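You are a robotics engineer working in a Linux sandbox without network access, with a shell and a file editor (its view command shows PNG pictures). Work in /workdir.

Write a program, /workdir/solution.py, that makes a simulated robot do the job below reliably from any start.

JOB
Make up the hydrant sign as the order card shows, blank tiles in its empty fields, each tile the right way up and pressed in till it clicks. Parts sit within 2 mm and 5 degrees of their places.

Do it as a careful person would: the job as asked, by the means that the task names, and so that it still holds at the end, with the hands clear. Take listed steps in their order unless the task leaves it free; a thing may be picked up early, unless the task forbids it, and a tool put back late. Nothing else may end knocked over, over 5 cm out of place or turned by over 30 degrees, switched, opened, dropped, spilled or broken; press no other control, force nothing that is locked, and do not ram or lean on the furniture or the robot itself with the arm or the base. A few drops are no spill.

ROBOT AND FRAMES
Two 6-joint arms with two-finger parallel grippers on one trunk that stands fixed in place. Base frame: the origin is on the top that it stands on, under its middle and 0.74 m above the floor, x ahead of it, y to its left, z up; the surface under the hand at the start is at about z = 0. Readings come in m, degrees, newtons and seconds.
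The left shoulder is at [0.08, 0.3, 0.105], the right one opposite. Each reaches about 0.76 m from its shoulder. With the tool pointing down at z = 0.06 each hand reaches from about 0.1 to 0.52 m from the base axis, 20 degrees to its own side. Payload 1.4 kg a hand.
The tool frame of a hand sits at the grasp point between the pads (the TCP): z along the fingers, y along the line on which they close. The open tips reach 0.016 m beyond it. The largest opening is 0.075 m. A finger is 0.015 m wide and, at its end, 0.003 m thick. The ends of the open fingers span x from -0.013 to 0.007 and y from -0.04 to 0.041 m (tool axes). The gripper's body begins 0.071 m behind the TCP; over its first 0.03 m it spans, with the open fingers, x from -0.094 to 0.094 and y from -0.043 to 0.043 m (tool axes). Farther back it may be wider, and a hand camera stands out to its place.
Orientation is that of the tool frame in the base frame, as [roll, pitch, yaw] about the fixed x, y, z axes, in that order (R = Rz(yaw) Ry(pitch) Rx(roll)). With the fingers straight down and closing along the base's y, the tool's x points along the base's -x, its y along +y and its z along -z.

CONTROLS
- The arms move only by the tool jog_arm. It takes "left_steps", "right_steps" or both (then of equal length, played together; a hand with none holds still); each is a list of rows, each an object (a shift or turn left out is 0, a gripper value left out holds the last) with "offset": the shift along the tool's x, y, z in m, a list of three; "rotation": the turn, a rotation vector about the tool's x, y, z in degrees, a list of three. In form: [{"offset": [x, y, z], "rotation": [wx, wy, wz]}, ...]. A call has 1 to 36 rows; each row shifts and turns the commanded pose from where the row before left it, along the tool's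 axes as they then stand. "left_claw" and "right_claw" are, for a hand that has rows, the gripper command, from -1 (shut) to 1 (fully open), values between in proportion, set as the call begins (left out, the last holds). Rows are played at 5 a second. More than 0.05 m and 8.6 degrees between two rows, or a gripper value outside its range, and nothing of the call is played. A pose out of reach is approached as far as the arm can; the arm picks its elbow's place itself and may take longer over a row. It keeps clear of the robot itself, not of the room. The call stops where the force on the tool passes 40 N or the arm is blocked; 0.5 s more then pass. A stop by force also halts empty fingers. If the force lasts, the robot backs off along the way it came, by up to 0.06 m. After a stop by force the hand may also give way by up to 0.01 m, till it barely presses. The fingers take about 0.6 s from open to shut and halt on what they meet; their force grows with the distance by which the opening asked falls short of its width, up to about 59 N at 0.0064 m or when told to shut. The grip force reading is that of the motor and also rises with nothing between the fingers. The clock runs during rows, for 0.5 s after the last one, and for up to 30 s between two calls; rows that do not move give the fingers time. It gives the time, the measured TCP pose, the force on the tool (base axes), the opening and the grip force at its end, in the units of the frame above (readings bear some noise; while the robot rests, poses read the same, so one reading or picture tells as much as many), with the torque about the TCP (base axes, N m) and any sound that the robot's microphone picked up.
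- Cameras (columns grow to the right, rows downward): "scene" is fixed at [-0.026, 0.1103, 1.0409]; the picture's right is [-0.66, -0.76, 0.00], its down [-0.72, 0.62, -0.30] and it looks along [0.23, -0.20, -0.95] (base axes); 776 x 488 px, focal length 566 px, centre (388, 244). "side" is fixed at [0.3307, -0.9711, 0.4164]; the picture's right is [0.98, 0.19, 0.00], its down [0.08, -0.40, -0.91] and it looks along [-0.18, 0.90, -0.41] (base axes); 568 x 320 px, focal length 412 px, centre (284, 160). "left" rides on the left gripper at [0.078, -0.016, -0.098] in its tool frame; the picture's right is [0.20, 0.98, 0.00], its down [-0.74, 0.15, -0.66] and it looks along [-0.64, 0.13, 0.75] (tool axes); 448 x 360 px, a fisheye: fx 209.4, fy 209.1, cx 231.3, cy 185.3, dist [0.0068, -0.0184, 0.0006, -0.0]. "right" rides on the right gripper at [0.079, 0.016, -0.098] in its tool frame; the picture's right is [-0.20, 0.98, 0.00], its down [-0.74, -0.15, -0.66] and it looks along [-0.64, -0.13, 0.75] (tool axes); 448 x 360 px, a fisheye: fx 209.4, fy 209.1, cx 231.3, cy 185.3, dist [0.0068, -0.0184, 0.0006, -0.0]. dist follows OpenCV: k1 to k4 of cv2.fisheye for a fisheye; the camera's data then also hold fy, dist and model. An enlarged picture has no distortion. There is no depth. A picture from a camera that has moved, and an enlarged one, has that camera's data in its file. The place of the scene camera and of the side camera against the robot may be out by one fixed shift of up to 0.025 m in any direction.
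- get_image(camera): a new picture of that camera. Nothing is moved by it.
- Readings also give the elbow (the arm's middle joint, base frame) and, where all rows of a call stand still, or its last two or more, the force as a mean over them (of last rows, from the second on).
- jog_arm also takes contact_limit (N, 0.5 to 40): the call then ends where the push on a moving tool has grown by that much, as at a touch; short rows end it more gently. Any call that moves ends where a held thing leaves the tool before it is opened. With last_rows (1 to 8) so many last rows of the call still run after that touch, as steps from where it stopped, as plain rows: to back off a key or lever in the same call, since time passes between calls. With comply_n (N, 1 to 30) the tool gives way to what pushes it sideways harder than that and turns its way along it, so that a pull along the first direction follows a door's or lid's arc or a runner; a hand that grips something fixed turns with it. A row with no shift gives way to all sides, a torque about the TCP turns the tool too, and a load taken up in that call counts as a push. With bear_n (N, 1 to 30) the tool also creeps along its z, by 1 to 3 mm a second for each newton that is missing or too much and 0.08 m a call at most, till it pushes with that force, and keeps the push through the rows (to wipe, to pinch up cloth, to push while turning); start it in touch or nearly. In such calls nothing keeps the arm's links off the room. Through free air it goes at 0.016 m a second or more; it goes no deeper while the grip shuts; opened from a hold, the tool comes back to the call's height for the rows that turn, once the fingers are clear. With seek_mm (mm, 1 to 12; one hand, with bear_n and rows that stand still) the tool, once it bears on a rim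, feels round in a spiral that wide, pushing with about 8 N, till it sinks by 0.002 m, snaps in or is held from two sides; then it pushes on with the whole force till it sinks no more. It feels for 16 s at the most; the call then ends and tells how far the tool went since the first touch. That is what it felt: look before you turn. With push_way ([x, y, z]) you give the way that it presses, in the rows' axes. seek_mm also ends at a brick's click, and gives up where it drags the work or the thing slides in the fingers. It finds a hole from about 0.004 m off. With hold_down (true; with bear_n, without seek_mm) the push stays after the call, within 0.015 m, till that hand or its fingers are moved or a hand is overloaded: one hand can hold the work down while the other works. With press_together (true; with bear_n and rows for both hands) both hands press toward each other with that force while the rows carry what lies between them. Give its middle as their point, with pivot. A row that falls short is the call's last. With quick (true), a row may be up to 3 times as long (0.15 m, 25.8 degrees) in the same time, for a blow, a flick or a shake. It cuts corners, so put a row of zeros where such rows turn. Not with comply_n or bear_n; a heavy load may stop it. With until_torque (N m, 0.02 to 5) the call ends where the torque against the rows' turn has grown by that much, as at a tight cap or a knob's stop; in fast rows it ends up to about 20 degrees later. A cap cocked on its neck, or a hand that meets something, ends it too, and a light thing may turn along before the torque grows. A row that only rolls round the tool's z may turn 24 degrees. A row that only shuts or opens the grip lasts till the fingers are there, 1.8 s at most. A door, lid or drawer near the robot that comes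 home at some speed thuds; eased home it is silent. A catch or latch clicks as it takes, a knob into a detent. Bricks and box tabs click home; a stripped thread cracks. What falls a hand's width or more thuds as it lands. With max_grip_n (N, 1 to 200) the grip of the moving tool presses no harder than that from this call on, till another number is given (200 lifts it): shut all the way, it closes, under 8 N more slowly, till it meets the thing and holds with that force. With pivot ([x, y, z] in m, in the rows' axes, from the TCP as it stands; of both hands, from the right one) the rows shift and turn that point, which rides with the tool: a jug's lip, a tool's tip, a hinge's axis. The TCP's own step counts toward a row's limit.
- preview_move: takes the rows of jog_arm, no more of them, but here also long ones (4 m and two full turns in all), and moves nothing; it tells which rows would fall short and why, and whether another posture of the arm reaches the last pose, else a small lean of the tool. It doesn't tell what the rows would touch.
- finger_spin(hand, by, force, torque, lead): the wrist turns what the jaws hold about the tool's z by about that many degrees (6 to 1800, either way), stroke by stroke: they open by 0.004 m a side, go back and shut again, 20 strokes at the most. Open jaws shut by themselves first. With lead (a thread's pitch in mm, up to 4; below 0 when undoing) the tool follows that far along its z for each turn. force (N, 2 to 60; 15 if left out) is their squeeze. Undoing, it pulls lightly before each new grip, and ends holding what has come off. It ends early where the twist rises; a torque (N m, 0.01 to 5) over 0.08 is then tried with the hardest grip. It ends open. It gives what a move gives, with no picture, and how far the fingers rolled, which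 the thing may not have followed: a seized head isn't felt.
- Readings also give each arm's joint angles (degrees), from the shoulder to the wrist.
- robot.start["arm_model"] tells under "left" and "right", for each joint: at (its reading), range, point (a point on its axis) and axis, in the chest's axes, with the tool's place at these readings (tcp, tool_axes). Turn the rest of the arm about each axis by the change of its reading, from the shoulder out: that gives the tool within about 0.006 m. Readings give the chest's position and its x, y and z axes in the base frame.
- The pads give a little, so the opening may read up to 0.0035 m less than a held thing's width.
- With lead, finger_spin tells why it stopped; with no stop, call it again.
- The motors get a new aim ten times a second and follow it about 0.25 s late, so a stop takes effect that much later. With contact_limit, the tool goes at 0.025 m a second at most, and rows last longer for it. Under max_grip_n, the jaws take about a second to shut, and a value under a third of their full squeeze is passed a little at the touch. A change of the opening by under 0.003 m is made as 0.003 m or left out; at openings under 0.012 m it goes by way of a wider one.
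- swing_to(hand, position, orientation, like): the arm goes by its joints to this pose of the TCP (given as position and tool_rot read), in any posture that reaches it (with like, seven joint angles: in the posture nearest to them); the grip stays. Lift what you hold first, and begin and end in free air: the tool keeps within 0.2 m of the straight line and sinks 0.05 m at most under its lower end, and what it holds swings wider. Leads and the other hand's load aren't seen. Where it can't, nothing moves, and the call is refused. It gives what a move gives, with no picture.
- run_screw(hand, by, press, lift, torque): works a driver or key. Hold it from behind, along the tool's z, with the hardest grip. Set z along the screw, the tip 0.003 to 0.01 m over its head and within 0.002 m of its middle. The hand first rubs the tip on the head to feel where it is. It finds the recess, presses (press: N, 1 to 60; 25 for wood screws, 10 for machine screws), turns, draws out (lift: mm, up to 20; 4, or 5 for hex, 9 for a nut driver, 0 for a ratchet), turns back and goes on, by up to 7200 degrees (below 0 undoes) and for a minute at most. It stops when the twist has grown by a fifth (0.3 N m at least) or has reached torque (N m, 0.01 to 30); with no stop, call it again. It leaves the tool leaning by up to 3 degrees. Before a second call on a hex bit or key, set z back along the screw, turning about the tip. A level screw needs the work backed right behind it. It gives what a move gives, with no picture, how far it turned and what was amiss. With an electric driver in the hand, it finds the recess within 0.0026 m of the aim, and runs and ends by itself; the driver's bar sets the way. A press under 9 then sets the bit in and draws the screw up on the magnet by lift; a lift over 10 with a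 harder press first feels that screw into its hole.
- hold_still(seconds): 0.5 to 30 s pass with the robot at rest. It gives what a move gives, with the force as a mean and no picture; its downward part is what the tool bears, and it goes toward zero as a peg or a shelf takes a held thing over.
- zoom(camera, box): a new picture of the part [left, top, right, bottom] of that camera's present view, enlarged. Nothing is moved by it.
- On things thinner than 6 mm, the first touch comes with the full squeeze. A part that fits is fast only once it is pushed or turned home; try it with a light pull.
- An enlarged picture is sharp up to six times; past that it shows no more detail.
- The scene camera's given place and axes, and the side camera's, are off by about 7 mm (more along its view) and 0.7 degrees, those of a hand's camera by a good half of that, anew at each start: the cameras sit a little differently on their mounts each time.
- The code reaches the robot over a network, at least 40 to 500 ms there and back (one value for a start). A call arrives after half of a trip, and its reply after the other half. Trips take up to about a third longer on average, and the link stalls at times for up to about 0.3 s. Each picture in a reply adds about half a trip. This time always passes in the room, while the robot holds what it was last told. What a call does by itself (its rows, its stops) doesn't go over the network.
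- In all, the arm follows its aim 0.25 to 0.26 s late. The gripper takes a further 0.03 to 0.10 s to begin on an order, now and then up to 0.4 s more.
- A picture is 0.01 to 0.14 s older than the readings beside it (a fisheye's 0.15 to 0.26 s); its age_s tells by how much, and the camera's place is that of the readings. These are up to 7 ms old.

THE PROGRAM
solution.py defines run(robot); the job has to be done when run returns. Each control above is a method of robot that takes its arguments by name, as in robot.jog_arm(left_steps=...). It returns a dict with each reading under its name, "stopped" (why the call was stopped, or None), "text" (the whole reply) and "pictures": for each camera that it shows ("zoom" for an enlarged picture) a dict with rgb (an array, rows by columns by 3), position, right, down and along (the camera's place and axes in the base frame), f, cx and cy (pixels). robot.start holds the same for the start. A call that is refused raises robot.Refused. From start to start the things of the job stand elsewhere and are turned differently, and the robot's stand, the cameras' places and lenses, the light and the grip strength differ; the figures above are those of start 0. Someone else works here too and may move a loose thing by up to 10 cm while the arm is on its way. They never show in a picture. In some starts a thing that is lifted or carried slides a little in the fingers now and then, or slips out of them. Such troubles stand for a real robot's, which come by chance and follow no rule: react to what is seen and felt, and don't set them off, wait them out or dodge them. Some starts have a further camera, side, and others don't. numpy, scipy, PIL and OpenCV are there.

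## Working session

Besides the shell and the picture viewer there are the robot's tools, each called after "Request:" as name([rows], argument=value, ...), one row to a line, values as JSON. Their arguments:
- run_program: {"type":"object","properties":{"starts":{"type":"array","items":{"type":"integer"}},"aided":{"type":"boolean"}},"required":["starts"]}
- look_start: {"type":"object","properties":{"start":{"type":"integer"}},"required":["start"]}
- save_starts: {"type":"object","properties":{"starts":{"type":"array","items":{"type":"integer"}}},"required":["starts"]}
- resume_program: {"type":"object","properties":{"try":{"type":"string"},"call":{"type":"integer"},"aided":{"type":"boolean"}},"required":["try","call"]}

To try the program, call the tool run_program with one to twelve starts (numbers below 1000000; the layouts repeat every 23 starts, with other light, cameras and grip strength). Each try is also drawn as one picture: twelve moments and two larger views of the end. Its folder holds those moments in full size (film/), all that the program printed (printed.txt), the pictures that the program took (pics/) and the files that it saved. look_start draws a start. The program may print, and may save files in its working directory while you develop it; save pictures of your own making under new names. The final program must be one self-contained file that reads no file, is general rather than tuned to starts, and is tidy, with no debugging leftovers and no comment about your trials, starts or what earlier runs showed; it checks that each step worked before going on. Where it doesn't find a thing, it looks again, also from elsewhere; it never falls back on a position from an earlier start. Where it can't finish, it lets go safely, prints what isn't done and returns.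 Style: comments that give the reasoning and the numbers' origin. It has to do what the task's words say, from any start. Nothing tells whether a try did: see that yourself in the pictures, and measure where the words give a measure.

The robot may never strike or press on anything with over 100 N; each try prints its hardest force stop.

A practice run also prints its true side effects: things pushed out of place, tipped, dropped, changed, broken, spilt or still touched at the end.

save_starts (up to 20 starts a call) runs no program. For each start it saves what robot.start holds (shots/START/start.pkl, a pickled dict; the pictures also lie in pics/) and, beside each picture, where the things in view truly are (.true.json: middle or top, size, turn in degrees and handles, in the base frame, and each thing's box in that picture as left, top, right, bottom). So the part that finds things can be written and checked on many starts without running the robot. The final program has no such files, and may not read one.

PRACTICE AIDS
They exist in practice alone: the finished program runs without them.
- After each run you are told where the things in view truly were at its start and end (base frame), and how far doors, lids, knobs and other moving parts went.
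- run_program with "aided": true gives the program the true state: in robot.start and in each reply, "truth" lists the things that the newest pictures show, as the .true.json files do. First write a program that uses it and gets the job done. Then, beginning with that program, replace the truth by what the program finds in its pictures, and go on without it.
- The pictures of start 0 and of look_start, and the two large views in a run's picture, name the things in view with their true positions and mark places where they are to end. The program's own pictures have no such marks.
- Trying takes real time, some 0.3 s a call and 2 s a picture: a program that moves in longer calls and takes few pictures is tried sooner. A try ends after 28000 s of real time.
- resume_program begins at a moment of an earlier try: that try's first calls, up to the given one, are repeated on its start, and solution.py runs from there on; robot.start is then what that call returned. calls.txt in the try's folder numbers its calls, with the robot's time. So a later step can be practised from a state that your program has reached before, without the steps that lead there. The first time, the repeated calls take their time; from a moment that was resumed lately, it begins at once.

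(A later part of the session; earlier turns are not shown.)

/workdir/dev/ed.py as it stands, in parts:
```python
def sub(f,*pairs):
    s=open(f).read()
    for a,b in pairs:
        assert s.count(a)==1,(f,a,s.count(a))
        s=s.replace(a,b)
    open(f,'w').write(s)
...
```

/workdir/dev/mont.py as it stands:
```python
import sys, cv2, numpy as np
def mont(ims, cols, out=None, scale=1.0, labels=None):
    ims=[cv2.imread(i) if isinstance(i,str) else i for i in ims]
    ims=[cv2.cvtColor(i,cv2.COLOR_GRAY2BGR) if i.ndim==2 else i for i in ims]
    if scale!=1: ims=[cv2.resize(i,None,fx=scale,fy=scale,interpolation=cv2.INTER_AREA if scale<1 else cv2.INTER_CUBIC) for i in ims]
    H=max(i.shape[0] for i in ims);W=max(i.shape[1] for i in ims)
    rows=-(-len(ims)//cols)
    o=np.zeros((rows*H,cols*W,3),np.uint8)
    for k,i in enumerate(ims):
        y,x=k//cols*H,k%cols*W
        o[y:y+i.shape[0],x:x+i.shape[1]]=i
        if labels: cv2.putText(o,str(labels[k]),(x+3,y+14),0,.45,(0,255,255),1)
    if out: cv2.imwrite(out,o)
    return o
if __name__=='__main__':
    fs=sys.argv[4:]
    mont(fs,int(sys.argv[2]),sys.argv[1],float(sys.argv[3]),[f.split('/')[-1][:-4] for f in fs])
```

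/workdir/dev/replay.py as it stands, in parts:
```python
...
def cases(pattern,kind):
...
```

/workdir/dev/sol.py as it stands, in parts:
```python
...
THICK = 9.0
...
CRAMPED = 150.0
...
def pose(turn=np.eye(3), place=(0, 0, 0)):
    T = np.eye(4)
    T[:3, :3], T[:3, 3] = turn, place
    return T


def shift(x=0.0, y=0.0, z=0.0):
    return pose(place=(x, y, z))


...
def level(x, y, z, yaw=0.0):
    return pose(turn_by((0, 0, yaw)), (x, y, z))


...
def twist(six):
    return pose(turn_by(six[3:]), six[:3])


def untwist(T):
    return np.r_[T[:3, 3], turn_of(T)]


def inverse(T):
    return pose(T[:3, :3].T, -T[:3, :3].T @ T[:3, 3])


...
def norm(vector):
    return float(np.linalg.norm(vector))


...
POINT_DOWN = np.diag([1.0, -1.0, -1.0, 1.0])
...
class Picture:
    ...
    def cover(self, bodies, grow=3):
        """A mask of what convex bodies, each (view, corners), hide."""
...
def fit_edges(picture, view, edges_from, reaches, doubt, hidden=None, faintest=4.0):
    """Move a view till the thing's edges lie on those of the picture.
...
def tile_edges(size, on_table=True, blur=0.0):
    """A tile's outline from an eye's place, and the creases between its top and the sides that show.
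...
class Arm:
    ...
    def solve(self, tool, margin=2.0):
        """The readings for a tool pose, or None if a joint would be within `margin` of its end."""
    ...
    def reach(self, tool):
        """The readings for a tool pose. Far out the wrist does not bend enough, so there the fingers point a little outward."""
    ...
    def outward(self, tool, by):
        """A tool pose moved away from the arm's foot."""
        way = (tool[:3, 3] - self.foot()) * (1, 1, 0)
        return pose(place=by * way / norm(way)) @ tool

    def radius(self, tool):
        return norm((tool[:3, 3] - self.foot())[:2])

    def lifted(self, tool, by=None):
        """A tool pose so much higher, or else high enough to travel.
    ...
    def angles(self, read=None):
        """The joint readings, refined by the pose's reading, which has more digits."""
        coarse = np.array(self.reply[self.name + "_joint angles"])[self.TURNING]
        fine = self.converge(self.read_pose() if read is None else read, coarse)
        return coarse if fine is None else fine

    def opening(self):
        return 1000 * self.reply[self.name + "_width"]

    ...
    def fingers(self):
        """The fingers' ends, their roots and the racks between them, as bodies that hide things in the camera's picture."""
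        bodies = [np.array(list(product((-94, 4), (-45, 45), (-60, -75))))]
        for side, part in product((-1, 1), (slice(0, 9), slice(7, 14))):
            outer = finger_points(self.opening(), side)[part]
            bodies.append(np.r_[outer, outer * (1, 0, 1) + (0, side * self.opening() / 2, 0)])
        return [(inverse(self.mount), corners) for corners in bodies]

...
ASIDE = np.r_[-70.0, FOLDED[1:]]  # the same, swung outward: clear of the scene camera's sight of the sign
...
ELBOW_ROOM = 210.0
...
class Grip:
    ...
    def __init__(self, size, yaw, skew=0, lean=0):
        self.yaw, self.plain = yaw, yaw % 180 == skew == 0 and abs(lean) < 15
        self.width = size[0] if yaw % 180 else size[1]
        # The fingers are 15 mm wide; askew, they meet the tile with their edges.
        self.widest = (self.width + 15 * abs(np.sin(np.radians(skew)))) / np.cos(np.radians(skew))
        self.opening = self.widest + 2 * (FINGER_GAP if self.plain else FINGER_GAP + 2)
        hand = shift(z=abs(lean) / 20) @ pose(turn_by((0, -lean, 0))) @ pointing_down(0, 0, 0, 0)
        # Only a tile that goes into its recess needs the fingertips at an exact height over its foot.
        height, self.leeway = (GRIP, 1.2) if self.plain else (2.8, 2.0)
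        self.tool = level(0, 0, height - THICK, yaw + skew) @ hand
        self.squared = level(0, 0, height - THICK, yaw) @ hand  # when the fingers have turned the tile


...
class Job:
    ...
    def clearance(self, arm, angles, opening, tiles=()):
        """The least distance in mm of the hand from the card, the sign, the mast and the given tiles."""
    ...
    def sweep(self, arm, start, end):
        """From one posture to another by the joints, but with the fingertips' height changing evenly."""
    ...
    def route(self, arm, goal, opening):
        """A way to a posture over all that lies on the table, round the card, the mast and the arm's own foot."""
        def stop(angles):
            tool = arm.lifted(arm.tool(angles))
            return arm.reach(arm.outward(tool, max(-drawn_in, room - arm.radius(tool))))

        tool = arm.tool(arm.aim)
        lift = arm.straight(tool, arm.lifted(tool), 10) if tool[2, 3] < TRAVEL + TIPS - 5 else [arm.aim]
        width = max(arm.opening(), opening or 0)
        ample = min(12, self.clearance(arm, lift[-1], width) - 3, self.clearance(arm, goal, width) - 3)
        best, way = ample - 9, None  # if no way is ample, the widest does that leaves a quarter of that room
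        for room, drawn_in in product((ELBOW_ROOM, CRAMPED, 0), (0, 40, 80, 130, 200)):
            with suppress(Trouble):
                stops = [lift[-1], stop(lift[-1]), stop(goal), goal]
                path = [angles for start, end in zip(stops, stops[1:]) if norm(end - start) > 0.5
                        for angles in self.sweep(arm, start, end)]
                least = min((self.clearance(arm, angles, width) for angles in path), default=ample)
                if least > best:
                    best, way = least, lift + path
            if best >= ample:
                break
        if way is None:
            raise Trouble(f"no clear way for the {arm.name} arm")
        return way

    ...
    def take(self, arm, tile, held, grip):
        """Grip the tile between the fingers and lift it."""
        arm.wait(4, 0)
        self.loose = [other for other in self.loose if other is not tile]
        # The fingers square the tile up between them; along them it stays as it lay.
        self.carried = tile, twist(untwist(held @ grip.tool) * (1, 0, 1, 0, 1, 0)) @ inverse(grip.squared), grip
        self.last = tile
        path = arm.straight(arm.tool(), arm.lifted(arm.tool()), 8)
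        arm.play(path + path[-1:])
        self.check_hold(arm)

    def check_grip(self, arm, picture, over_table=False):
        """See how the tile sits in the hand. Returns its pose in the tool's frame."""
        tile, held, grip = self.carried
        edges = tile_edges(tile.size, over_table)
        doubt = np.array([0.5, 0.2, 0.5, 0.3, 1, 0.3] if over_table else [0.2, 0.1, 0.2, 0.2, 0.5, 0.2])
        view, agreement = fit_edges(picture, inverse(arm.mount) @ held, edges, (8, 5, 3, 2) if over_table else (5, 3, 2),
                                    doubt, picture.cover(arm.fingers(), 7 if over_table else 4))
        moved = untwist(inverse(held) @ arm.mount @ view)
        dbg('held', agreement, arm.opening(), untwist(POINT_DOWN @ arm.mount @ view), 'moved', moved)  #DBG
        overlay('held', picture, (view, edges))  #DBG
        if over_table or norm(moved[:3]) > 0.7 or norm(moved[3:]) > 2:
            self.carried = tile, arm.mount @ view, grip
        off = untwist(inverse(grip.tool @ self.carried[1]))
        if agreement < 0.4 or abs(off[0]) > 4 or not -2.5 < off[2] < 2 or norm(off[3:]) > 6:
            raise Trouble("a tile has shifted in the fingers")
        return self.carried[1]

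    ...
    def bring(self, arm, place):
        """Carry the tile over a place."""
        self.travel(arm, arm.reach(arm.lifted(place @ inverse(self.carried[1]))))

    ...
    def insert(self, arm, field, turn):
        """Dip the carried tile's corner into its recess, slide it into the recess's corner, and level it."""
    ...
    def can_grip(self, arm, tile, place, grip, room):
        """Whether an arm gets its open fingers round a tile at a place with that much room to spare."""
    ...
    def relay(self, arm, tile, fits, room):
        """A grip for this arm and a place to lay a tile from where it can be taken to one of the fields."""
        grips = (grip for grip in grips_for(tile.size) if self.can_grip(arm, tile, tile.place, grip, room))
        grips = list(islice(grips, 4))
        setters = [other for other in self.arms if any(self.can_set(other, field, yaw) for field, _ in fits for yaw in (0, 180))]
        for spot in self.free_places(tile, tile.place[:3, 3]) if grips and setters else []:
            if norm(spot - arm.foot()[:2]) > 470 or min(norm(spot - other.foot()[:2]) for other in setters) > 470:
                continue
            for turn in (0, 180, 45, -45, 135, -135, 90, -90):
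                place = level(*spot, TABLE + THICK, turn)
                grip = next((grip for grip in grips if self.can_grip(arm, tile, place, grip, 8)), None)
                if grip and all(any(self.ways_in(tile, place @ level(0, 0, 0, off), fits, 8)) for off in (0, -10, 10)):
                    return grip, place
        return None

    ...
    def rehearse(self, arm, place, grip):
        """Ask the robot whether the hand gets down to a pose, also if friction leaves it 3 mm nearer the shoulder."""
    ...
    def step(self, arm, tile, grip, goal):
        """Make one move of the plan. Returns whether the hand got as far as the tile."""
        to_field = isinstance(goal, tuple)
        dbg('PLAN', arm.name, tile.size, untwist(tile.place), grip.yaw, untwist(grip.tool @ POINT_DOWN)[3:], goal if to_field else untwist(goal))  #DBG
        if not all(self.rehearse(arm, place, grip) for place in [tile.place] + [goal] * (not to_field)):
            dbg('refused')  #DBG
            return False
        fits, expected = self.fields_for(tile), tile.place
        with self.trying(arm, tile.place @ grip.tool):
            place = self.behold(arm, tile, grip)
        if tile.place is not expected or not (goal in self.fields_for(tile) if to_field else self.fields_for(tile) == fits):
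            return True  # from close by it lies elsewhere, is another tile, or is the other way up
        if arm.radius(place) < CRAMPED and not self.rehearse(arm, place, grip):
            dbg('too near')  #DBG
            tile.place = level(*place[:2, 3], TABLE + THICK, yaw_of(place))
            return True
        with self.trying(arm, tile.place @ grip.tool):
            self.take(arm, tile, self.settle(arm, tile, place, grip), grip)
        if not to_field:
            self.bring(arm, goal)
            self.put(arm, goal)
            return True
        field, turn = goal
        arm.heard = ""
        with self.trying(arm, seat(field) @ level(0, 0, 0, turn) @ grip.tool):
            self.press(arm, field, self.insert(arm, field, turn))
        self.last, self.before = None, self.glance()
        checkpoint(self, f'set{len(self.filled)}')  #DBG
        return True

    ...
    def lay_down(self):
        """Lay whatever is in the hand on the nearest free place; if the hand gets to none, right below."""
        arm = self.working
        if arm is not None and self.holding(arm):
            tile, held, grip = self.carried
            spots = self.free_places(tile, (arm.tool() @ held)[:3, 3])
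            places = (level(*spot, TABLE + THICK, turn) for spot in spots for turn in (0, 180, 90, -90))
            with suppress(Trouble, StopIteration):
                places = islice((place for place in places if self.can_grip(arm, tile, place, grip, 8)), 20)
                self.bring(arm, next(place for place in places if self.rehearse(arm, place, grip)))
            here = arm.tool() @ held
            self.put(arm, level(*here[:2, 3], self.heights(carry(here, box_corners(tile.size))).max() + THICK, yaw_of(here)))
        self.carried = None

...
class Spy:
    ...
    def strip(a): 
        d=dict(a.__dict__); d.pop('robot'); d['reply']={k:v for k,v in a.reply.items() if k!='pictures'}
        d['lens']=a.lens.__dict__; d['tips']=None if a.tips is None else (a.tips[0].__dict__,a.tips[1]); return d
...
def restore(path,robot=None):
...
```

Request:
run_program(starts=[16,9,10,11,2,20])

```text
start 16: the program ran to its end; ended at 1481 s after 895 calls; force stops 0; side effects: none; picture: runs/026_start16/film.png
truly, at the start (base frame, m): letter tile middle [0.244, -0.193, 0.005], turned 99.0 degrees; digit tile middle [0.309, 0.344, 0.005], turned -135.0 degrees; digit tile middle [0.38, -0.205, 0.005], turned -75.0 degrees; digit tile middle [0.149, 0.124, 0.005], turned -57.0 degrees; number tile middle [0.482, -0.133, 0.005], turned 87.0 degrees; digit tile middle [0.354, -0.264, 0.005], turned -72.0 degrees; digit tile middle [0.29, 0.22, 0.005], turned -70.0 degrees; comma tile middle [0.15, 0.318, 0.005], turned 8.0 degrees; digit tile middle [0.215, -0.246, 0.005], turned -99.0 degrees; blank tile middle [0.321, -0.153, 0.005], turned -88.0 degrees; blank tile middle [0.403, 0.276, 0.005], turned -100.0 degrees; narrow blank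 tile middle [0.085, -0.12, 0.005], turned 166.0 degrees; blank tile middle [0.213, 0.226, 0.005], turned -108.0 degrees; blank tile middle [0.479, 0.261, 0.005], turned -91.0 degrees; digit tile middle [0.263, 0.278, 0.005], turned -79.0 degrees; comma tile middle [0.23, -0.322, 0.005], turned -110.0 degrees
truly, at the end (base frame, m): letter tile middle [0.374, 0.116, 0.017], turned -90.0 degrees; digit tile middle [0.315, 0.119, 0.017], turned -90.0 degrees; digit tile middle [0.374, 0.052, 0.017], turned -90.0 degrees; digit tile middle [0.374, 0.025, 0.017], turned -90.0 degrees; number tile middle [0.378, -0.042, 0.017], turned -90.0 degrees; digit tile middle [0.374, 0.08, 0.017], turned -90.0 degrees; digit tile middle [0.315, 0.091, 0.017], turned -90.0 degrees; comma tile middle [0.315, 0.07, 0.017], turned -89.0 degrees; digit tile middle [0.315, 0.049, 0.017], turned -90.0 degrees; blank tile middle [0.263, 0.065, 0.017], turned -90.0 degrees; blank tile middle [0.315, -0.058, 0.017], turned -90.0 degrees; narrow blank tile middle [0.315, -0.038, 0.017], turned -90.0 degrees; blank tile middle [0.315, 0.011, 0.017], turned -90.0 degrees; blank tile middle [0.315, -0.017, 0.017], turned 90.0 degrees; digit tile middle [0.263, 0.037, 0.017], turned -90.0 degrees; comma tile middle [0.263, 0.016, 0.017], turned -90.0 degrees
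Done: every tile has snapped in, and the sign reads as the card does.

start 9: the program ran to its end; ended at 1343 s after 723 calls; force stops 0; side effects: none; picture: runs/026_start9/film.png
truly, at the start (base frame, m): letter tile middle [0.143, -0.093, 0.005], turned -52.0 degrees; digit tile middle [0.269, 0.428, 0.005], turned -90.0 degrees; digit tile middle [0.369, -0.163, 0.005], turned -75.0 degrees; digit tile middle [0.113, 0.136, 0.005], turned -101.0 degrees; number tile middle [0.37, -0.248, 0.005], turned -79.0 degrees; digit tile middle [0.218, -0.185, 0.005], turned 68.0 degrees; digit tile middle [0.261, 0.273, 0.005], turned -89.0 degrees; comma tile middle [0.345, 0.264, 0.005], turned -122.0 degrees; digit tile middle [0.286, -0.169, 0.005], turned -109.0 degrees; blank tile middle [0.329, -0.102, 0.005], turned -90.0 degrees; blank tile middle [0.41, 0.318, 0.005], turned -85.0 degrees; narrow blank tile middle [0.125, 0.002, 0.005], turned -72.0 degrees; blank tile middle [0.166, 0.238, 0.005], turned -90.0 degrees; blank tile middle [0.442, 0.381, 0.005], turned -93.0 degrees; digit tile middle [0.315, 0.351, 0.005], turned -87.0 degrees; comma tile middle [0.148, -0.179, 0.005], turned 163.0 degrees
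truly, at the end (base frame, m): letter tile middle [0.374, 0.167, 0.017], turned -90.0 degrees; digit tile middle [0.374, 0.129, 0.017], turned -90.0 degrees; digit tile middle [0.374, 0.102, 0.017], turned -90.0 degrees; digit tile middle [0.374, 0.075, 0.017], turned -90.0 degrees; number tile middle [0.378, 0.008, 0.017], turned -90.0 degrees; digit tile middle [0.315, 0.169, 0.017], turned -90.0 degrees; digit tile middle [0.315, 0.141, 0.017], turned -90.0 degrees; comma tile middle [0.315, 0.12, 0.017], turned -90.0 degrees; digit tile middle [0.315, 0.099, 0.017], turned -90.0 degrees; blank tile middle [0.263, 0.115, 0.017], turned 90.0 degrees; blank tile middle [0.315, -0.008, 0.017], turned 90.0 degrees; narrow blank tile middle [0.315, 0.012, 0.017], turned -90.0 degrees; blank tile middle [0.315, 0.061, 0.017], turned -90.0 degrees; blank tile middle [0.315, 0.033, 0.017], turned -90.0 degrees; digit tile middle [0.263, 0.087, 0.017], turned -90.0 degrees; comma tile middle [0.263, 0.066, 0.017], turned -91.0 degrees
Done: every tile has snapped in, and the sign reads as the card does.

start 10: the program ran to its end; ended at 1221 s after 793 calls; force stops 0; side effects: none; picture: runs/026_start10/film.png
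truly, at the start (base frame, m): letter tile middle [0.116, -0.136, 0.005], turned -67.0 degrees; digit tile middle [0.325, 0.332, 0.005], turned -72.0 degrees; digit tile middle [0.39, -0.162, 0.005], turned -143.0 degrees; digit tile middle [0.162, 0.197, 0.005], turned -58.0 degrees; number tile middle [0.439, -0.238, 0.005], turned 47.0 degrees; digit tile middle [0.38, -0.348, 0.005], turned 147.0 degrees; digit tile middle [0.438, 0.225, 0.005], turned -88.0 degrees; comma tile middle [0.263, 0.339, 0.005], turned 108.0 degrees; digit tile middle [0.197, -0.227, 0.005], turned -54.0 degrees; blank tile middle [0.325, -0.191, 0.005], turned -77.0 degrees; blank tile middle [0.496, 0.266, 0.005], turned -105.0 degrees; narrow blank tile middle [0.166, 0.001, 0.005], turned 118.0 degrees; blank tile middle [0.302, 0.227, 0.005], turned -106.0 degrees; blank tile middle [0.45, 0.339, 0.005], turned -77.0 degrees; digit tile middle [0.354, 0.277, 0.005], turned -94.0 degrees; comma tile middle [0.257, -0.267, 0.005], turned 179.0 degrees
truly, at the end (base frame, m): letter tile middle [0.374, 0.117, 0.017], turned -90.0 degrees; digit tile middle [0.374, 0.08, 0.017], turned -90.0 degrees; digit tile middle [0.374, 0.052, 0.017], turned -90.0 degrees; digit tile middle [0.374, 0.025, 0.017], turned -89.0 degrees; number tile middle [0.378, -0.042, 0.017], turned -90.0 degrees; digit tile middle [0.315, 0.119, 0.017], turned -90.0 degrees; digit tile middle [0.315, 0.091, 0.017], turned -90.0 degrees; comma tile middle [0.315, 0.07, 0.017], turned -90.0 degrees; digit tile middle [0.315, 0.049, 0.017], turned -89.0 degrees; blank tile middle [0.315, -0.059, 0.017], turned -90.0 degrees; blank tile middle [0.263, 0.065, 0.017], turned 91.0 degrees; narrow blank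 tile middle [0.315, -0.038, 0.017], turned 91.0 degrees; blank tile middle [0.315, -0.017, 0.017], turned -90.0 degrees; blank tile middle [0.315, 0.011, 0.017], turned 90.0 degrees; digit tile middle [0.263, 0.037, 0.017], turned -90.0 degrees; comma tile middle [0.263, 0.016, 0.017], turned -90.0 degrees
Done: every tile has snapped in, and the sign reads as the card does.

start 11: the program ran to its end; ended at 1420 s after 867 calls; force stops 0; side effects: none; picture: runs/026_start11/film.png
truly, at the start (base frame, m): letter tile middle [0.215, -0.181, 0.005], turned 66.0 degrees; digit tile middle [0.319, 0.399, 0.005], turned -81.0 degrees; digit tile middle [0.371, -0.109, 0.005], turned -60.0 degrees; digit tile middle [0.169, 0.158, 0.005], turned -93.0 degrees; number tile middle [0.46, -0.22, 0.005], turned 18.0 degrees; digit tile middle [0.383, -0.251, 0.005], turned -89.0 degrees; digit tile middle [0.272, 0.273, 0.005], turned -56.0 degrees; comma tile middle [0.202, 0.403, 0.005], turned -51.0 degrees; digit tile middle [0.329, -0.186, 0.005], turned -102.0 degrees; blank tile middle [0.28, -0.118, 0.005], turned -76.0 degrees; blank tile middle [0.39, 0.333, 0.005], turned -113.0 degrees; narrow blank tile middle [0.108, -0.003, 0.005], turned 145.0 degrees; blank tile middle [0.126, 0.22, 0.005], turned -90.0 degrees; blank tile middle [0.479, 0.306, 0.005], turned -66.0 degrees; digit tile middle [0.266, 0.343, 0.005], turned -83.0 degrees; comma tile middle [0.294, -0.305, 0.005], turned -73.0 degrees
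truly, at the end (base frame, m): letter tile middle [0.374, 0.167, 0.017], turned -90.0 degrees; digit tile middle [0.315, 0.168, 0.017], turned -90.0 degrees; digit tile middle [0.374, 0.102, 0.017], turned -90.0 degrees; digit tile middle [0.374, 0.075, 0.017], turned -89.0 degrees; number tile middle [0.378, 0.008, 0.017], turned -90.0 degrees; digit tile middle [0.374, 0.13, 0.017], turned -90.0 degrees; digit tile middle [0.315, 0.141, 0.017], turned -90.0 degrees; comma tile middle [0.315, 0.12, 0.017], turned -90.0 degrees; digit tile middle [0.315, 0.099, 0.017], turned -90.0 degrees; blank tile middle [0.315, 0.061, 0.017], turned -89.0 degrees; blank tile middle [0.315, 0.033, 0.017], turned -90.0 degrees; narrow blank tile middle [0.315, 0.012, 0.017], turned -90.0 degrees; blank tile middle [0.263, 0.115, 0.017], turned -90.0 degrees; blank tile middle [0.315, -0.008, 0.017], turned 90.0 degrees; digit tile middle [0.263, 0.087, 0.017], turned -90.0 degrees; comma tile middle [0.263, 0.066, 0.017], turned -90.0 degrees
Done: every tile has snapped in, and the sign reads as the card does.

start 2: the program ran to its end; ended at 1377 s after 738 calls; force stops 0; side effects: none; picture: runs/026_start2/film.png
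truly, at the start (base frame, m): letter tile middle [0.129, -0.459, 0.005], turned -84.0 degrees; digit tile middle [0.296, 0.145, 0.005], turned -64.0 degrees; digit tile middle [0.387, -0.442, 0.005], turned -76.0 degrees; digit tile middle [0.176, -0.024, 0.005], turned -104.0 degrees; number tile middle [0.452, -0.378, 0.005], turned -93.0 degrees; digit tile middle [0.341, -0.591, 0.005], turned -156.0 degrees; digit tile middle [0.259, -0.022, 0.005], turned -90.0 degrees; comma tile middle [0.154, 0.034, 0.005], turned -155.0 degrees; digit tile middle [0.395, -0.504, 0.005], turned -112.0 degrees; blank tile middle [0.252, -0.412, 0.005], turned -122.0 degrees; blank tile middle [0.443, -0.036, 0.005], turned -70.0 degrees; narrow blank tile middle [0.172, -0.293, 0.005], turned 14.0 degrees; blank tile middle [0.256, 0.079, 0.005], turned -106.0 degrees; blank tile middle [0.379, 0.105, 0.005], turned -103.0 degrees; digit tile middle [0.349, 0.057, 0.005], turned -95.0 degrees; comma tile middle [0.139, -0.557, 0.005], turned -75.0 degrees
truly, at the end (base frame, m): letter tile middle [0.374, -0.133, 0.017], turned -89.0 degrees; digit tile middle [0.315, -0.132, 0.017], turned -90.0 degrees; digit tile middle [0.374, -0.198, 0.017], turned -90.0 degrees; digit tile middle [0.374, -0.225, 0.017], turned -90.0 degrees; number tile middle [0.378, -0.292, 0.017], turned -90.0 degrees; digit tile middle [0.374, -0.17, 0.017], turned -90.0 degrees; digit tile middle [0.315, -0.159, 0.017], turned -90.0 degrees; comma tile middle [0.263, -0.234, 0.017], turned -91.0 degrees; digit tile middle [0.315, -0.201, 0.017], turned -90.0 degrees; blank tile middle [0.315, -0.239, 0.017], turned 90.0 degrees; blank tile middle [0.263, -0.185, 0.017], turned -90.0 degrees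; narrow blank tile middle [0.315, -0.288, 0.017], turned -90.0 degrees; blank tile middle [0.315, -0.267, 0.017], turned 91.0 degrees; blank tile middle [0.315, -0.309, 0.017], turned 90.0 degrees; digit tile middle [0.263, -0.213, 0.017], turned -90.0 degrees; comma tile middle [0.315, -0.18, 0.017], turned -91.0 degrees
Done: every tile has snapped in, and the sign reads as the card does.

start 20: the program ran to its end; ended at 1473 s after 854 calls; force stops 0; side effects: none; picture: runs/026_start20/film.png
truly, at the start (base frame, m): letter tile middle [0.18, -0.193, 0.005], turned -90.0 degrees; digit tile middle [0.377, 0.426, 0.005], turned -93.0 degrees; digit tile middle [0.41, -0.137, 0.005], turned -68.0 degrees; digit tile middle [0.131, 0.216, 0.005], turned -64.0 degrees; number tile middle [0.476, -0.183, 0.005], turned 28.0 degrees; digit tile middle [0.199, -0.139, 0.005], turned -92.0 degrees; digit tile middle [0.265, 0.261, 0.005], turned 152.0 degrees; comma tile middle [0.223, 0.435, 0.005], turned 53.0 degrees; digit tile middle [0.381, -0.191, 0.005], turned -75.0 degrees; blank tile middle [0.274, -0.148, 0.005], turned -16.0 degrees; blank tile middle [0.412, 0.328, 0.005], turned -81.0 degrees; narrow blank tile middle [0.129, -0.007, 0.005], turned 97.0 degrees; blank tile middle [0.318, 0.386, 0.005], turned -80.0 degrees; blank tile middle [0.415, 0.381, 0.005], turned -102.0 degrees; digit tile middle [0.204, 0.303, 0.005], turned -94.0 degrees; comma tile middle [0.282, -0.249, 0.005], turned 126.0 degrees
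truly, at the end (base frame, m): letter tile middle [0.374, 0.167, 0.017], turned -90.0 degrees; digit tile middle [0.374, 0.13, 0.017], turned -90.0 degrees; digit tile middle [0.374, 0.102, 0.017], turned -90.0 degrees; digit tile middle [0.374, 0.075, 0.017], turned -90.0 degrees; number tile middle [0.378, 0.008, 0.017], turned -90.0 degrees; digit tile middle [0.315, 0.169, 0.017], turned -90.0 degrees; digit tile middle [0.315, 0.141, 0.017], turned -90.0 degrees; comma tile middle [0.315, 0.12, 0.017], turned -90.0 degrees; digit tile middle [0.315, 0.099, 0.017], turned -90.0 degrees; blank tile middle [0.263, 0.115, 0.017], turned 90.0 degrees; blank tile middle [0.315, 0.061, 0.017], turned 90.0 degrees; narrow blank tile middle [0.315, 0.012, 0.017], turned 90.0 degrees; blank tile middle [0.315, 0.033, 0.017], turned 90.0 degrees; blank tile middle [0.315, -0.008, 0.017], turned -90.0 degrees; digit tile middle [0.263, 0.087, 0.017], turned -90.0 degrees; comma tile middle [0.263, 0.066, 0.017], turned -90.0 degrees
Done: every tile has snapped in, and the sign reads as the card does.
```

```bash
cd /workdir; python3 dev/rep.py runs/026_start* | grep -E "!|==|real|DROP" | cut -c1-200; grep -h " final " runs/026_start*/out.txt | awk '{print $5}' | sort -g | tail -4 | tr '\n' ' '; grep -c -E "too near" runs/026_start*/out.txt; grep -h "SHORT" runs/026_start*/out.txt
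```

```text
== runs/026_start10
[793 1221s] real 1377.83 cpu 46.38
== runs/026_start11
213 R0 l25 g270 (266,11)->(181,-141) [-16.4 -21.3 -73.7] !226 no clear way for the left arm S0.24 (106.3 115.5 -7.3 0.0 0.0 89.5)
245 R0 l25 g270 (268,13)->(201,-141) [-19.6 -19.6 -88.4] !258 no clear way for the left arm S0.26 (88.6 97.1 9.0 0.0 0.0 130.8)
431 R0 l12 g90 (83,-209)->(81,-163) [0.0 0.0 105.0] !443 no clear way for the left arm S0.33 (29.6 99.1 9.0 0.0 0.0 4.3)
[867 1420s] real 1555.11 cpu 81.44
== runs/026_start16
94 R1 l25 g180 (3, 0) !99 a tile is not where it was seen
325 R20 l12 g270 (-291,-170)->(-372,-67) [-22.9 -17.5 -103.1] !340 a move leaves the reach of the left arm S0.1 (-106.7 -87.3 9.0 0.0 0.0 37.9)
496 R20 l25 g90 (128,-145)->(129,-146) [0.0 0.0 90.0] DROP !508 a tile has slipped from the fingers S0.37 (124.2 -110.5 4.1 29.9 -0.4 -1.4)
[895 1480s] real 1656.58 cpu 81.25
== runs/026_start2
199 R1 r25 g0 (8, 180) !205 a tile is not where it was seen
[738 1376s] real 1469.88 cpu 53.59
== runs/026_start20
478 R1 l25 g180 (16, 0) n2 z-12.1 !493 a tile has shifted in the fingers S0.23 (-100.8 55.9 13.9 -0.5 -21.3 -2.4)
[854 1472s] real 1611.11 cpu 57.99
== runs/026_start9
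[723 1342s] real 1457.19 cpu 41.95
0.02 0.03 0.04 0.04 runs/026_start10/out.txt:0
runs/026_start11/out.txt:1
runs/026_start16/out.txt:1
runs/026_start2/out.txt:0
runs/026_start20/out.txt:0
runs/026_start9/out.txt:1
[507 811s] SHORT time_s: 810.8
```

View /workdir/runs/026_start2/film.png

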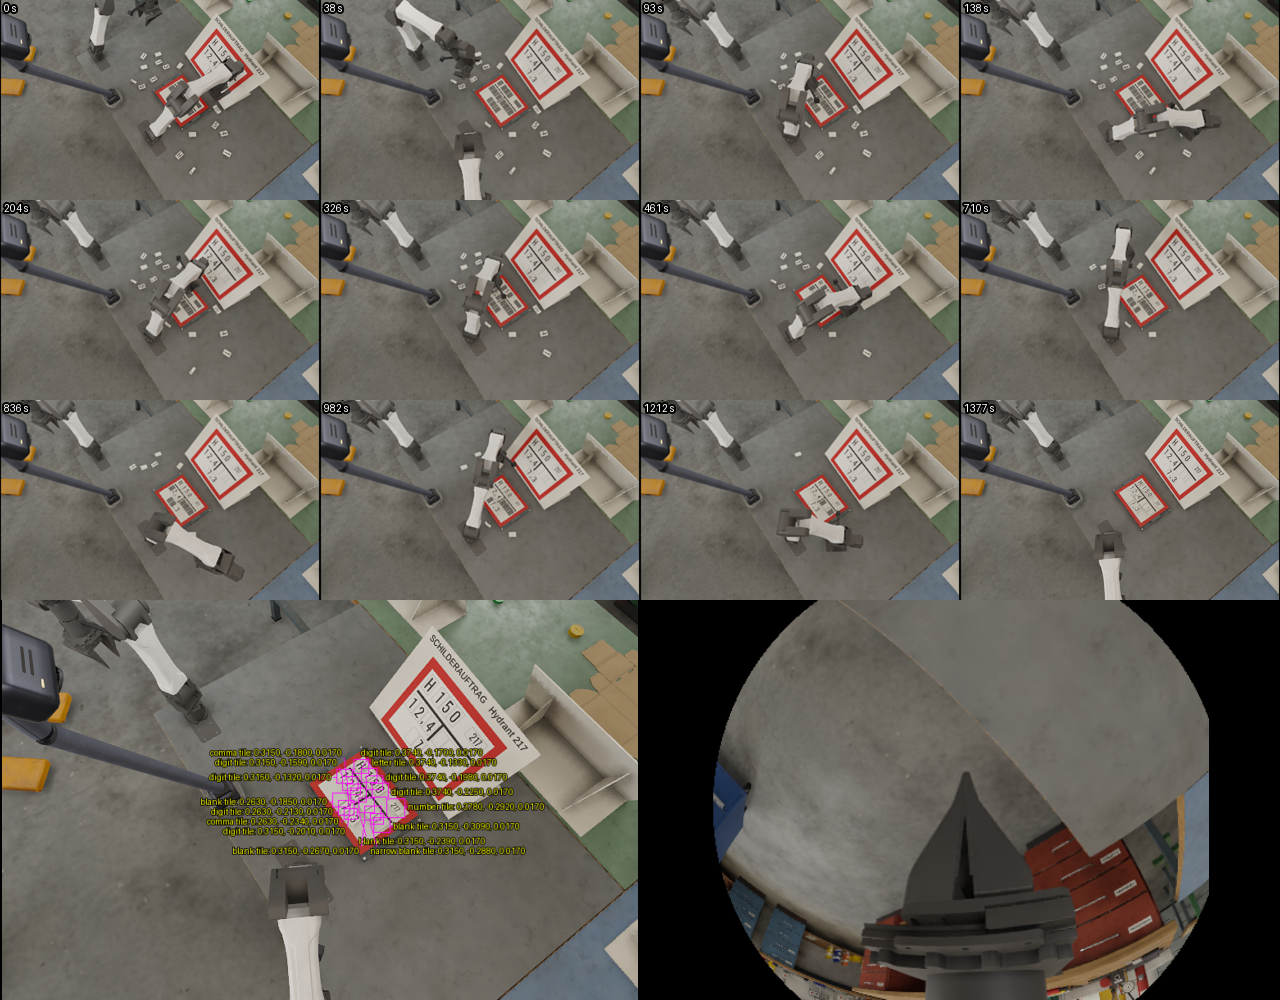

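```bash
cd /workdir && grep -B3 -E "TROUBLE a tile has shifted" runs/026_start20/out.txt | cut -c1-190; grep -B7 "TROUBLE a move leaves" runs/026_start16/out.txt | cut -c1-220; cat > dev/t20.py <<'E'
from sol import *
import glob,sys
def explain(job,arm,q,opening):
    # which obstacle is nearest
    out={}
    tool=arm.tool(q)
    out['all']=job.clearance(arm,q,opening)
    card=job.card; job.card=None; out['nocard']=job.clearance(arm,q,opening); job.card=card
    return {k:round(v) for k,v in out.items()}, untwist(inverse(job.base)@tool@POINT_DOWN).round(0)
for f,goal in (('runs/026_start11/c0226_trouble.pkl',(181,-141)),('runs/026_start11/c0443_trouble.pkl',(81,-163))):
    job,_=restore(f); arm=job.working; tile,held,grip=job.carried
    l=[l for l in open('runs/026_start11/out.txt') if 'PLAN' in l and int(l[1:].split()[0])<int(f[-16:-12])][-1]
    place=twist(np.array(l.rsplit('[',1)[1].strip(']\n').split(),float))
    goal=arm.reach(arm.lifted(place@inverse(held)))
    print(arm.aim,goal,explain(job,arm,arm.aim,arm.opening()),explain(job,arm,goal,arm.opening()))
    for room,d in ((210,0),(210,40),(210,130),(0,0)):
        def stop(a):
            t=arm.lifted(arm.tool(a)); return arm.reach(arm.outward(t,max(-d,room-arm.radius(t))))
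        try:
            stops=[arm.aim,stop(arm.aim),stop(goal),goal]
            path=[q for a,b in zip(stops,stops[1:]) if norm(a-b)>.5 for q in job.sweep(arm,a,b)]
            c=np.array([job.clearance(arm,q,arm.opening()) for q in path]); print(room,d,c.round(0)); print('   ',explain(job,arm,path[c.argmin()],arm.opening()))
        except Trouble as e: print(room,d,e)
E
python3 dev/t20.py | cut -c1-220
```

```text
[490 845s] nearmoved [ 0.    0.13  0.11  0.01 -0.04 -0.01]
[490 845s] near 0.38 1.0 place [-227.22    4.54   -8.39    0.04   -0.07   20.71] off [ 0.91  0.23  0.39 -0.27  0.22  0.02]
[493 849s] held 0.14 37.0 [  0.49  -0.13 -12.08   0.54   0.02 179.91] moved [ 0.42  0.13  0.01  0.02 -0.12 -0.09]
[493 849s] TROUBLE a tile has shifted in the fingers
[331 523s] seen 1.0 [-4.96 -1.85  5.37 -0.   -0.    0.45] (12.0, 38.0) rise 0.2
[334 528s] creep [-53.7   -9.08 141.58  68.71  76.14  28.07] move [-1.33  1.69  3.57 -5.07  0.7  -1.5 ] used [-0.3   0.6   0.09 -0.1   0.18 -0.21] lag [-0.21  0.44  0.16 -0.3   0.25 -0.59] miss [ 0.56 -0.17 -0.25 -0.03  
[335 528s] nearmoved [-0.94 -0.54 -5.92 -0.    0.   -0.17]
[335 528s] near 0.0 1.0 place [-288.03 -175.72   -7.84   -0.     -0.     97.98] off [ 0.03  0.34  6.03 -0.15  0.27  0.64]
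[337 531s] creep [-54.14  -8.3  143.15  66.65  76.64  27.42] move [-0.88  2.05  3.2  -5.32  0.26 -1.01] used [-0.27  0.54  0.12 -0.18  0.21 -0.36] lag [-0.08  0.29  0.6  -0.86  0.25 -0.32] miss [ 0.46 -0.06 -1.94 -0.07  
[338 531s] nearmoved [-0.22 -0.16 -0.06 -0.    0.   -0.01]
[338 531s] near -1.81 1.0 place [-287.83 -175.91   -7.91   -0.     -0.     97.97] off [-0.86  0.42  0.   -0.28  0.25  0.21]
[340 536s] TROUBLE a move leaves the reach of the left arm
[  72.14   64.24   28.99   80.09  112.72 -104.16] [ 89.64  30.5   88.31  61.07 113.35 -88.82] ({'all': 52, 'nocard': 52}, array([ 317., -189.,   61.,    0.,  -25.,    2.])) ({'all': 20, 'nocard': 20}, array([ 164., -100.
210 0 [37. 23. 11.  2. -3. -3.  2. 12. 26. 20.]
    ({'all': -3, 'nocard': -3}, array([ 234., -165.,   61.,    0.,  -25.,    1.]))
210 40 [ 51.  51.  51.  51.  52.  53.  39.  30.  28.  33.  35.  10. -13.   2.  20.]
    ({'all': -13, 'nocard': -13}, array([154., -61.,  61.,  -0., -25.,  -1.]))
210 130 [ 50.  48.  47.  47.  48.  47.  45.  36.  29.  26.  26.  26.  11. -20. -46. -66. -61. -52. -34. -18.  -0.  20.]
    ({'all': -66, 'nocard': -66}, array([131.,  26.,  61.,  -0., -25.,  -1.]))
0 0 [37. 23. 11.  2. -3. -3.  2. 12. 26. 20.]
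    ({'all': -3, 'nocard': -3}, array([ 234., -165.,   61.,    0.,  -25.,    1.]))
[ 84.53  17.39  99.19  63.71  88.38 -24.29] [ 80.05   8.48 110.24  61.23  88.71 -98.38] ({'all': 11, 'nocard': 11}, array([101.,  -2.,  61.,   0.,  -0.,  68.])) ({'all': 20, 'nocard': 20}, array([150.,  -0.,  61.,  -0., 
210 0 [11. 11.  5. -3. -8. -7. -1.  8. 15. 19. 20.]
    ({'all': -8, 'nocard': -8}, array([131.,   3.,  61.,   0.,  -0.,  37.]))
210 40 [  1.  -5. -12. -21. -22. -14.  -6.   2.   7.  10.  12.  12.   9.  16.  20.]
    ({'all': -22, 'nocard': -22}, array([113.,  42.,  61.,   0.,  -0.,  49.]))
210 130 [ -1.  -8. -27. -12.  -9.  -7.  -6.  -4.  -1.   1.   3.   6.   8.  11.  14.   6.   1.   7.  15.  20.]
    ({'all': -27, 'nocard': -27}, array([91., 68., 61.,  0., -0., 68.]))
0 0 [11. 11.  5. -3. -8. -7. -1.  8. 15. 19. 20.]
    ({'all': -8, 'nocard': -8}, array([131.,   3.,  61.,   0.,  -0.,  37.]))
```

```bash
cd /workdir && cat > dev/t26.py <<'E'
from sol import *
job,_=restore('runs/026_start16/c0340_trouble.pkl'); arm=job.working
print(arm.angles(),arm.offsets)
t=arm.tool(); e=arm.lifted(t)
for s in np.linspace(0,1,6):
    p=pose(t[:3,:3],t[:3,3]+s*(e[:3,3]-t[:3,3])); print(s,arm.solve(p,-50))
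E
python3 dev/t26.py; python3 dev/mont.py /tmp/m.png 2 1.0 runs/026_start20/o0490_near.jpg runs/026_start20/o0493_held.jpg
```

```text
[-51.51  -8.13 136.81  72.67  76.03  29.39] [ 0.    0.21  0.42  0.3   1.59 -0.53]
0.0 [-51.51  -8.13 136.81  72.67  76.03  29.39]
0.2 [-51.51  -8.17 136.75  72.76  76.03  29.39]
0.4 [-51.51  -8.21 136.7   72.85  76.03  29.39]
0.6000000000000001 [-51.51  -8.24 136.65  72.94  76.03  29.39]
0.8 [-51.51  -8.28 136.6   73.02  76.03  29.39]
1.0 [-51.51  -8.32 136.55  73.11  76.03  29.39]
```

View /tmp/m.png

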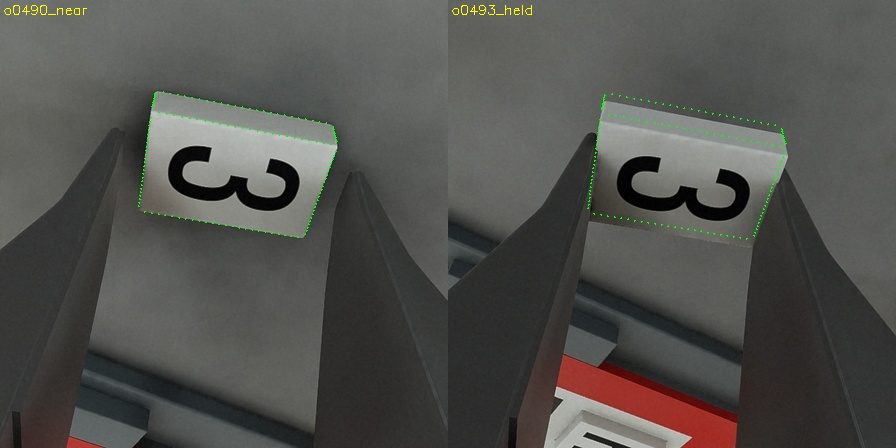

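```bash
cd /workdir && cat > /tmp/e5.py <<'E'
import sys; sys.path.insert(0,'dev')
from ed import *
sub('src/40_job.py',
('''        self.squared = level(0, 0, height - THICK, yaw) @ hand  # when the fingers have turned the tile
''','''        self.squaring = level(0, 0, 0, -skew)  # undoes the turn that the shutting fingers give the tile
'''),
('''        for room, drawn_in in product((ELBOW_ROOM, CRAMPED, 0), (0, 40, 80, 130, 200)):
            with suppress(Trouble):
                stops = [lift[-1], stop(lift[-1]), stop(goal), goal]
''','''        for room, swivel, drawn_in in product((ELBOW_ROOM, CRAMPED), (0, -15, 15, -35), (0, 40, 80, 130, 200)):
            with suppress(Trouble):
                first, last, detour = stop(lift[-1]), stop(goal), np.r_[swivel, np.zeros(5)]
                stops = [lift[-1], first, first + detour, last + detour, last, goal]
'''))
sub('src/50_handle.py',
('@ inverse(grip.squared), grip','@ inverse(grip.squaring @ grip.tool), grip'),
('''        view, agreement = fit_edges(picture, inverse(arm.mount) @ held, edges, (8, 5, 3, 2) if over_table else (5, 3, 2),
                                    doubt, picture.cover(arm.fingers(), 7 if over_table else 4))
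''','''        hidden, fits = picture.cover(arm.fingers(), 7 if over_table else 4), []
        for slid in (0, -1.5, 1.5, -3, 3):
            fits.append(fit_edges(picture, inverse(arm.mount) @ held @ shift(slid), edges,
                                  (8, 5, 3, 2) if over_table else (5, 3, 2), doubt, hidden))
            if fits[-1][1] > 0.6:
                break
        view, agreement = max(fits, key=lambda fit: fit[1])
'''))
sub('src/60_plan.py',
('''if self.can_grip(arm, tile, place, grip, 8)), None)''','''if self.can_grip(arm, tile, place @ grip.squaring, grip, 8)), None)'''),
('''        if not all(self.rehearse(arm, place, grip) for place in [tile.place] + [goal] * (not to_field)):
''','''        if not (self.rehearse(arm, tile.place, grip) and (to_field or self.rehearse(arm, goal @ grip.squaring, grip))):
'''),
('''                self.bring(arm, next(place for place in places if self.rehearse(arm, place, grip)))
''','''                self.bring(arm, next(place for place in places if self.rehearse(arm, place, grip)) @ inverse(grip.squaring))
'''))
E
python3 /tmp/e5.py; python3 dev/build.py dev/xall.py; cat dev/replay.py; cat > dev/t20.py <<'E'
from sol import *
import glob,sys,time
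for f in ('runs/026_start11/c0226_trouble.pkl','runs/026_start11/c0258_trouble.pkl','runs/026_start11/c0443_trouble.pkl'):
    job,_=restore(f); arm=job.working; tile,held,grip=job.carried
    l=[l for l in open('runs/026_start11/out.txt') if 'PLAN' in l and int(l[1:].split()[0])<int(f[-16:-12])][-1]
    place=twist(np.array(l.rsplit('[',1)[1].strip(']\n').split(),float))
    goal=arm.reach(arm.lifted(place@inverse(held))); t=time.time()
    w=job.route(arm,goal,None); print(len(w),min(job.clearance(arm,q,arm.opening()) for q in w),time.time()-t)
job,_=restore('runs/024_start14/c0196_trouble.pkl'); arm=job.working; t=time.time()
w=job.route(arm,ASIDE,None); print(len(w),min(job.clearance(arm,q,arm.opening()) for q in w),time.time()-t)
E
python3 dev/t20.py;  grep -h " held " runs/02[56]_start*/out.txt | awk '$3=="held"{print $4}' | sort -g | awk '{a[NR]=$1}END{print NR,a[1],a[2],a[3],a[5],a[10],a[20],a[int(NR/2)]}'
```

```text
import sys,glob,re; sys.path.insert(0,'dev')
from sol import *
def cases(pattern,kind):
    for run in sorted(glob.glob(pattern)):
        cs=glob.glob(run+'/c*prep.pkl')
        if not cs or not glob.glob(run+'/log.pkl'): continue
        job,_=restore(cs[0]); log={e[0]:e for e in pickle.load(open(run+'/log.pkl','rb'))}
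        lines=open(run+'/out.txt').read().splitlines(); arm=None; held=None
        for ln in lines:
            m=re.match(r'\[(\d+) \d+s\] (\w+) ?(.*)',ln)
            if not m: continue
            n,w,rest=int(m[1]),m[2],m[3]
            if w=='PLAN':
                arm=job.arms[rest.startswith('right')]; size=eval(rest[rest.index('('):rest.index(')')+1]); held=None
                g=re.search(r'\((\d+), (\d+)\)$',rest); field=int(g[1]) if g else None
                yaw=int(re.search(r'\] (\d+) \[',rest)[1])
            if w=='checkpoint' and rest.startswith('set'): job.filled=set(restore(f'{run}/c{n:04d}_{rest}.pkl')[0].filled)
            if w=='held' and arm is not None: held=arm.mount@rawpic(f'{run}/r{n:04d}_held.pkl')[1][0]
            if w==kind and arm is not None:
                k=max(i for i in log if i<=n and arm.name+'_width' in log[i][3]); arm.reply=log[k][3]
                picture,views=rawpic(f'{run}/r{n:04d}_{kind}.pkl')
                angles=arm.angles(picture.camera@inverse(arm.given_mount)); world=inverse(arm.tool(angles)@arm.mount)
                yield dict(run=run,n=n,job=job,arm=arm,picture=picture,view=views[0] if views else None,views=views,world=world,size=size,held=held,field=field,rest=rest,yaw=yaw)
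19 16.607597467587212 0.45361900329589844
19 15.652323518519836 0.2553892135620117
20 10.614106945869494 0.2570621967315674
32 16.61336093728721 1.6023190021514893
379 0.14 0.41 0.46 0.53 0.56 0.61 0.86
```

```bash
cd /workdir && cat > dev/t27.py <<'E'
from replay import *
ims=[]
for c in cases('runs/02[56]_start*','held'):
    ag=float(c['rest'].split()[0])
    if ag>0.6: continue
    arm,p=c['arm'],c['picture']; over=p.width*0+ (abs(p.focal[0]-arm.lens.focal[0]*448/140)<150)
    edges=tile_edges(c['size'],over); doubt=np.array([0.5, 0.2, 0.5, 0.3, 1, 0.3] if over else [0.2, 0.1, 0.2, 0.2, 0.5, 0.2])
    hidden=p.cover(arm.fingers(),7 if over else 4)
    fits=[fit_edges(p,c['view']@shift(s),edges,(8,5,3,2) if over else (5,3,2),doubt,hidden) for s in (0,-1.5,1.5,-3,3)]
    print(c['run'][5:],c['n'],over,c['size'][0],ag,' | '.join('%.2f %.1f'%(a,untwist(inverse(c['view'])@v)[0]) for v,a in fits))
E
python3 dev/t27.py
```

```text
025_start10 284 1 25.0 0.59 0.69 -0.0 | 0.65 -0.5 | 0.69 0.3 | 0.00 -3.0 | 0.00 3.0
025_start10 755 0 25.0 0.6 0.60 0.0 | 0.48 -0.9 | 0.49 1.0 | 0.00 -2.7 | 0.11 3.2
025_start10 875 0 25.0 0.57 0.59 -0.0 | 0.35 -1.1 | 0.34 1.3 | 0.00 -2.7 | 0.17 2.8
025_start14 154 0 25.0 0.54 0.54 0.0 | 0.51 -0.7 | 0.43 1.1 | 0.35 -3.4 | 0.01 2.9
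025_start16 183 0 25.0 0.54 0.77 -0.1 | 0.56 -0.9 | 0.52 0.8 | 0.00 -2.6 | 0.34 2.9
025_start16 333 0 25.0 0.57 0.70 -0.1 | 0.59 -1.0 | 0.68 0.8 | 0.25 -3.5 | 0.39 3.6
025_start16 337 0 25.0 0.6 0.55 -0.1 | 0.53 -1.1 | 0.49 0.7 | 0.00 -2.9 | 0.36 3.4
025_start16 339 0 25.0 0.6 0.55 -0.0 | 0.53 -1.1 | 0.55 0.7 | 0.04 -2.8 | 0.34 3.4
025_start9 169 0 25.0 0.48 0.82 -0.2 | 0.60 -1.1 | 0.32 1.6 | 0.04 -2.8 | 0.27 2.7
025_start9 650 0 12.0 0.46 0.39 -0.1 | 0.39 -1.3 | 0.53 1.2 | 0.00 -2.7 | 0.17 2.8
026_start10 104 1 25.0 0.53 0.65 -0.1 | 0.53 -0.3 | 0.65 0.2 | 0.62 -0.6 | 0.00 3.0
026_start10 215 0 12.0 0.56 0.52 0.0 | 0.12 -1.1 | 0.17 1.2 | 0.00 -2.8 | 0.25 2.9
026_start10 297 0 25.0 0.57 0.79 -0.1 | 0.61 -1.0 | 0.42 0.8 | 0.02 -2.8 | 0.32 2.9
026_start10 718 0 25.0 0.55 0.57 -0.0 | 0.10 -1.0 | 0.22 1.3 | 0.00 -3.1 | 0.00 2.9
026_start11 319 0 25.0 0.56 0.56 0.0 | 0.26 -1.3 | 0.12 1.0 | 0.01 -2.9 | 0.10 3.1
026_start11 850 0 25.0 0.55 0.55 -0.0 | 0.25 -0.9 | 0.39 1.4 | 0.28 -3.3 | 0.11 2.8
026_start20 493 1 25.0 0.14 0.69 1.0 | 0.31 -2.4 | 0.65 1.5 | 0.30 -2.9 | 0.65 1.9
026_start9 460 0 12.0 0.41 0.41 -0.0 | 0.38 -1.2 | 0.49 1.3 | 0.03 -2.9 | 0.25 3.0
026_start9 576 0 25.0 0.58 0.65 -0.1 | 0.55 -1.1 | 0.49 0.8 | 0.11 -2.6 | 0.25 2.9
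```

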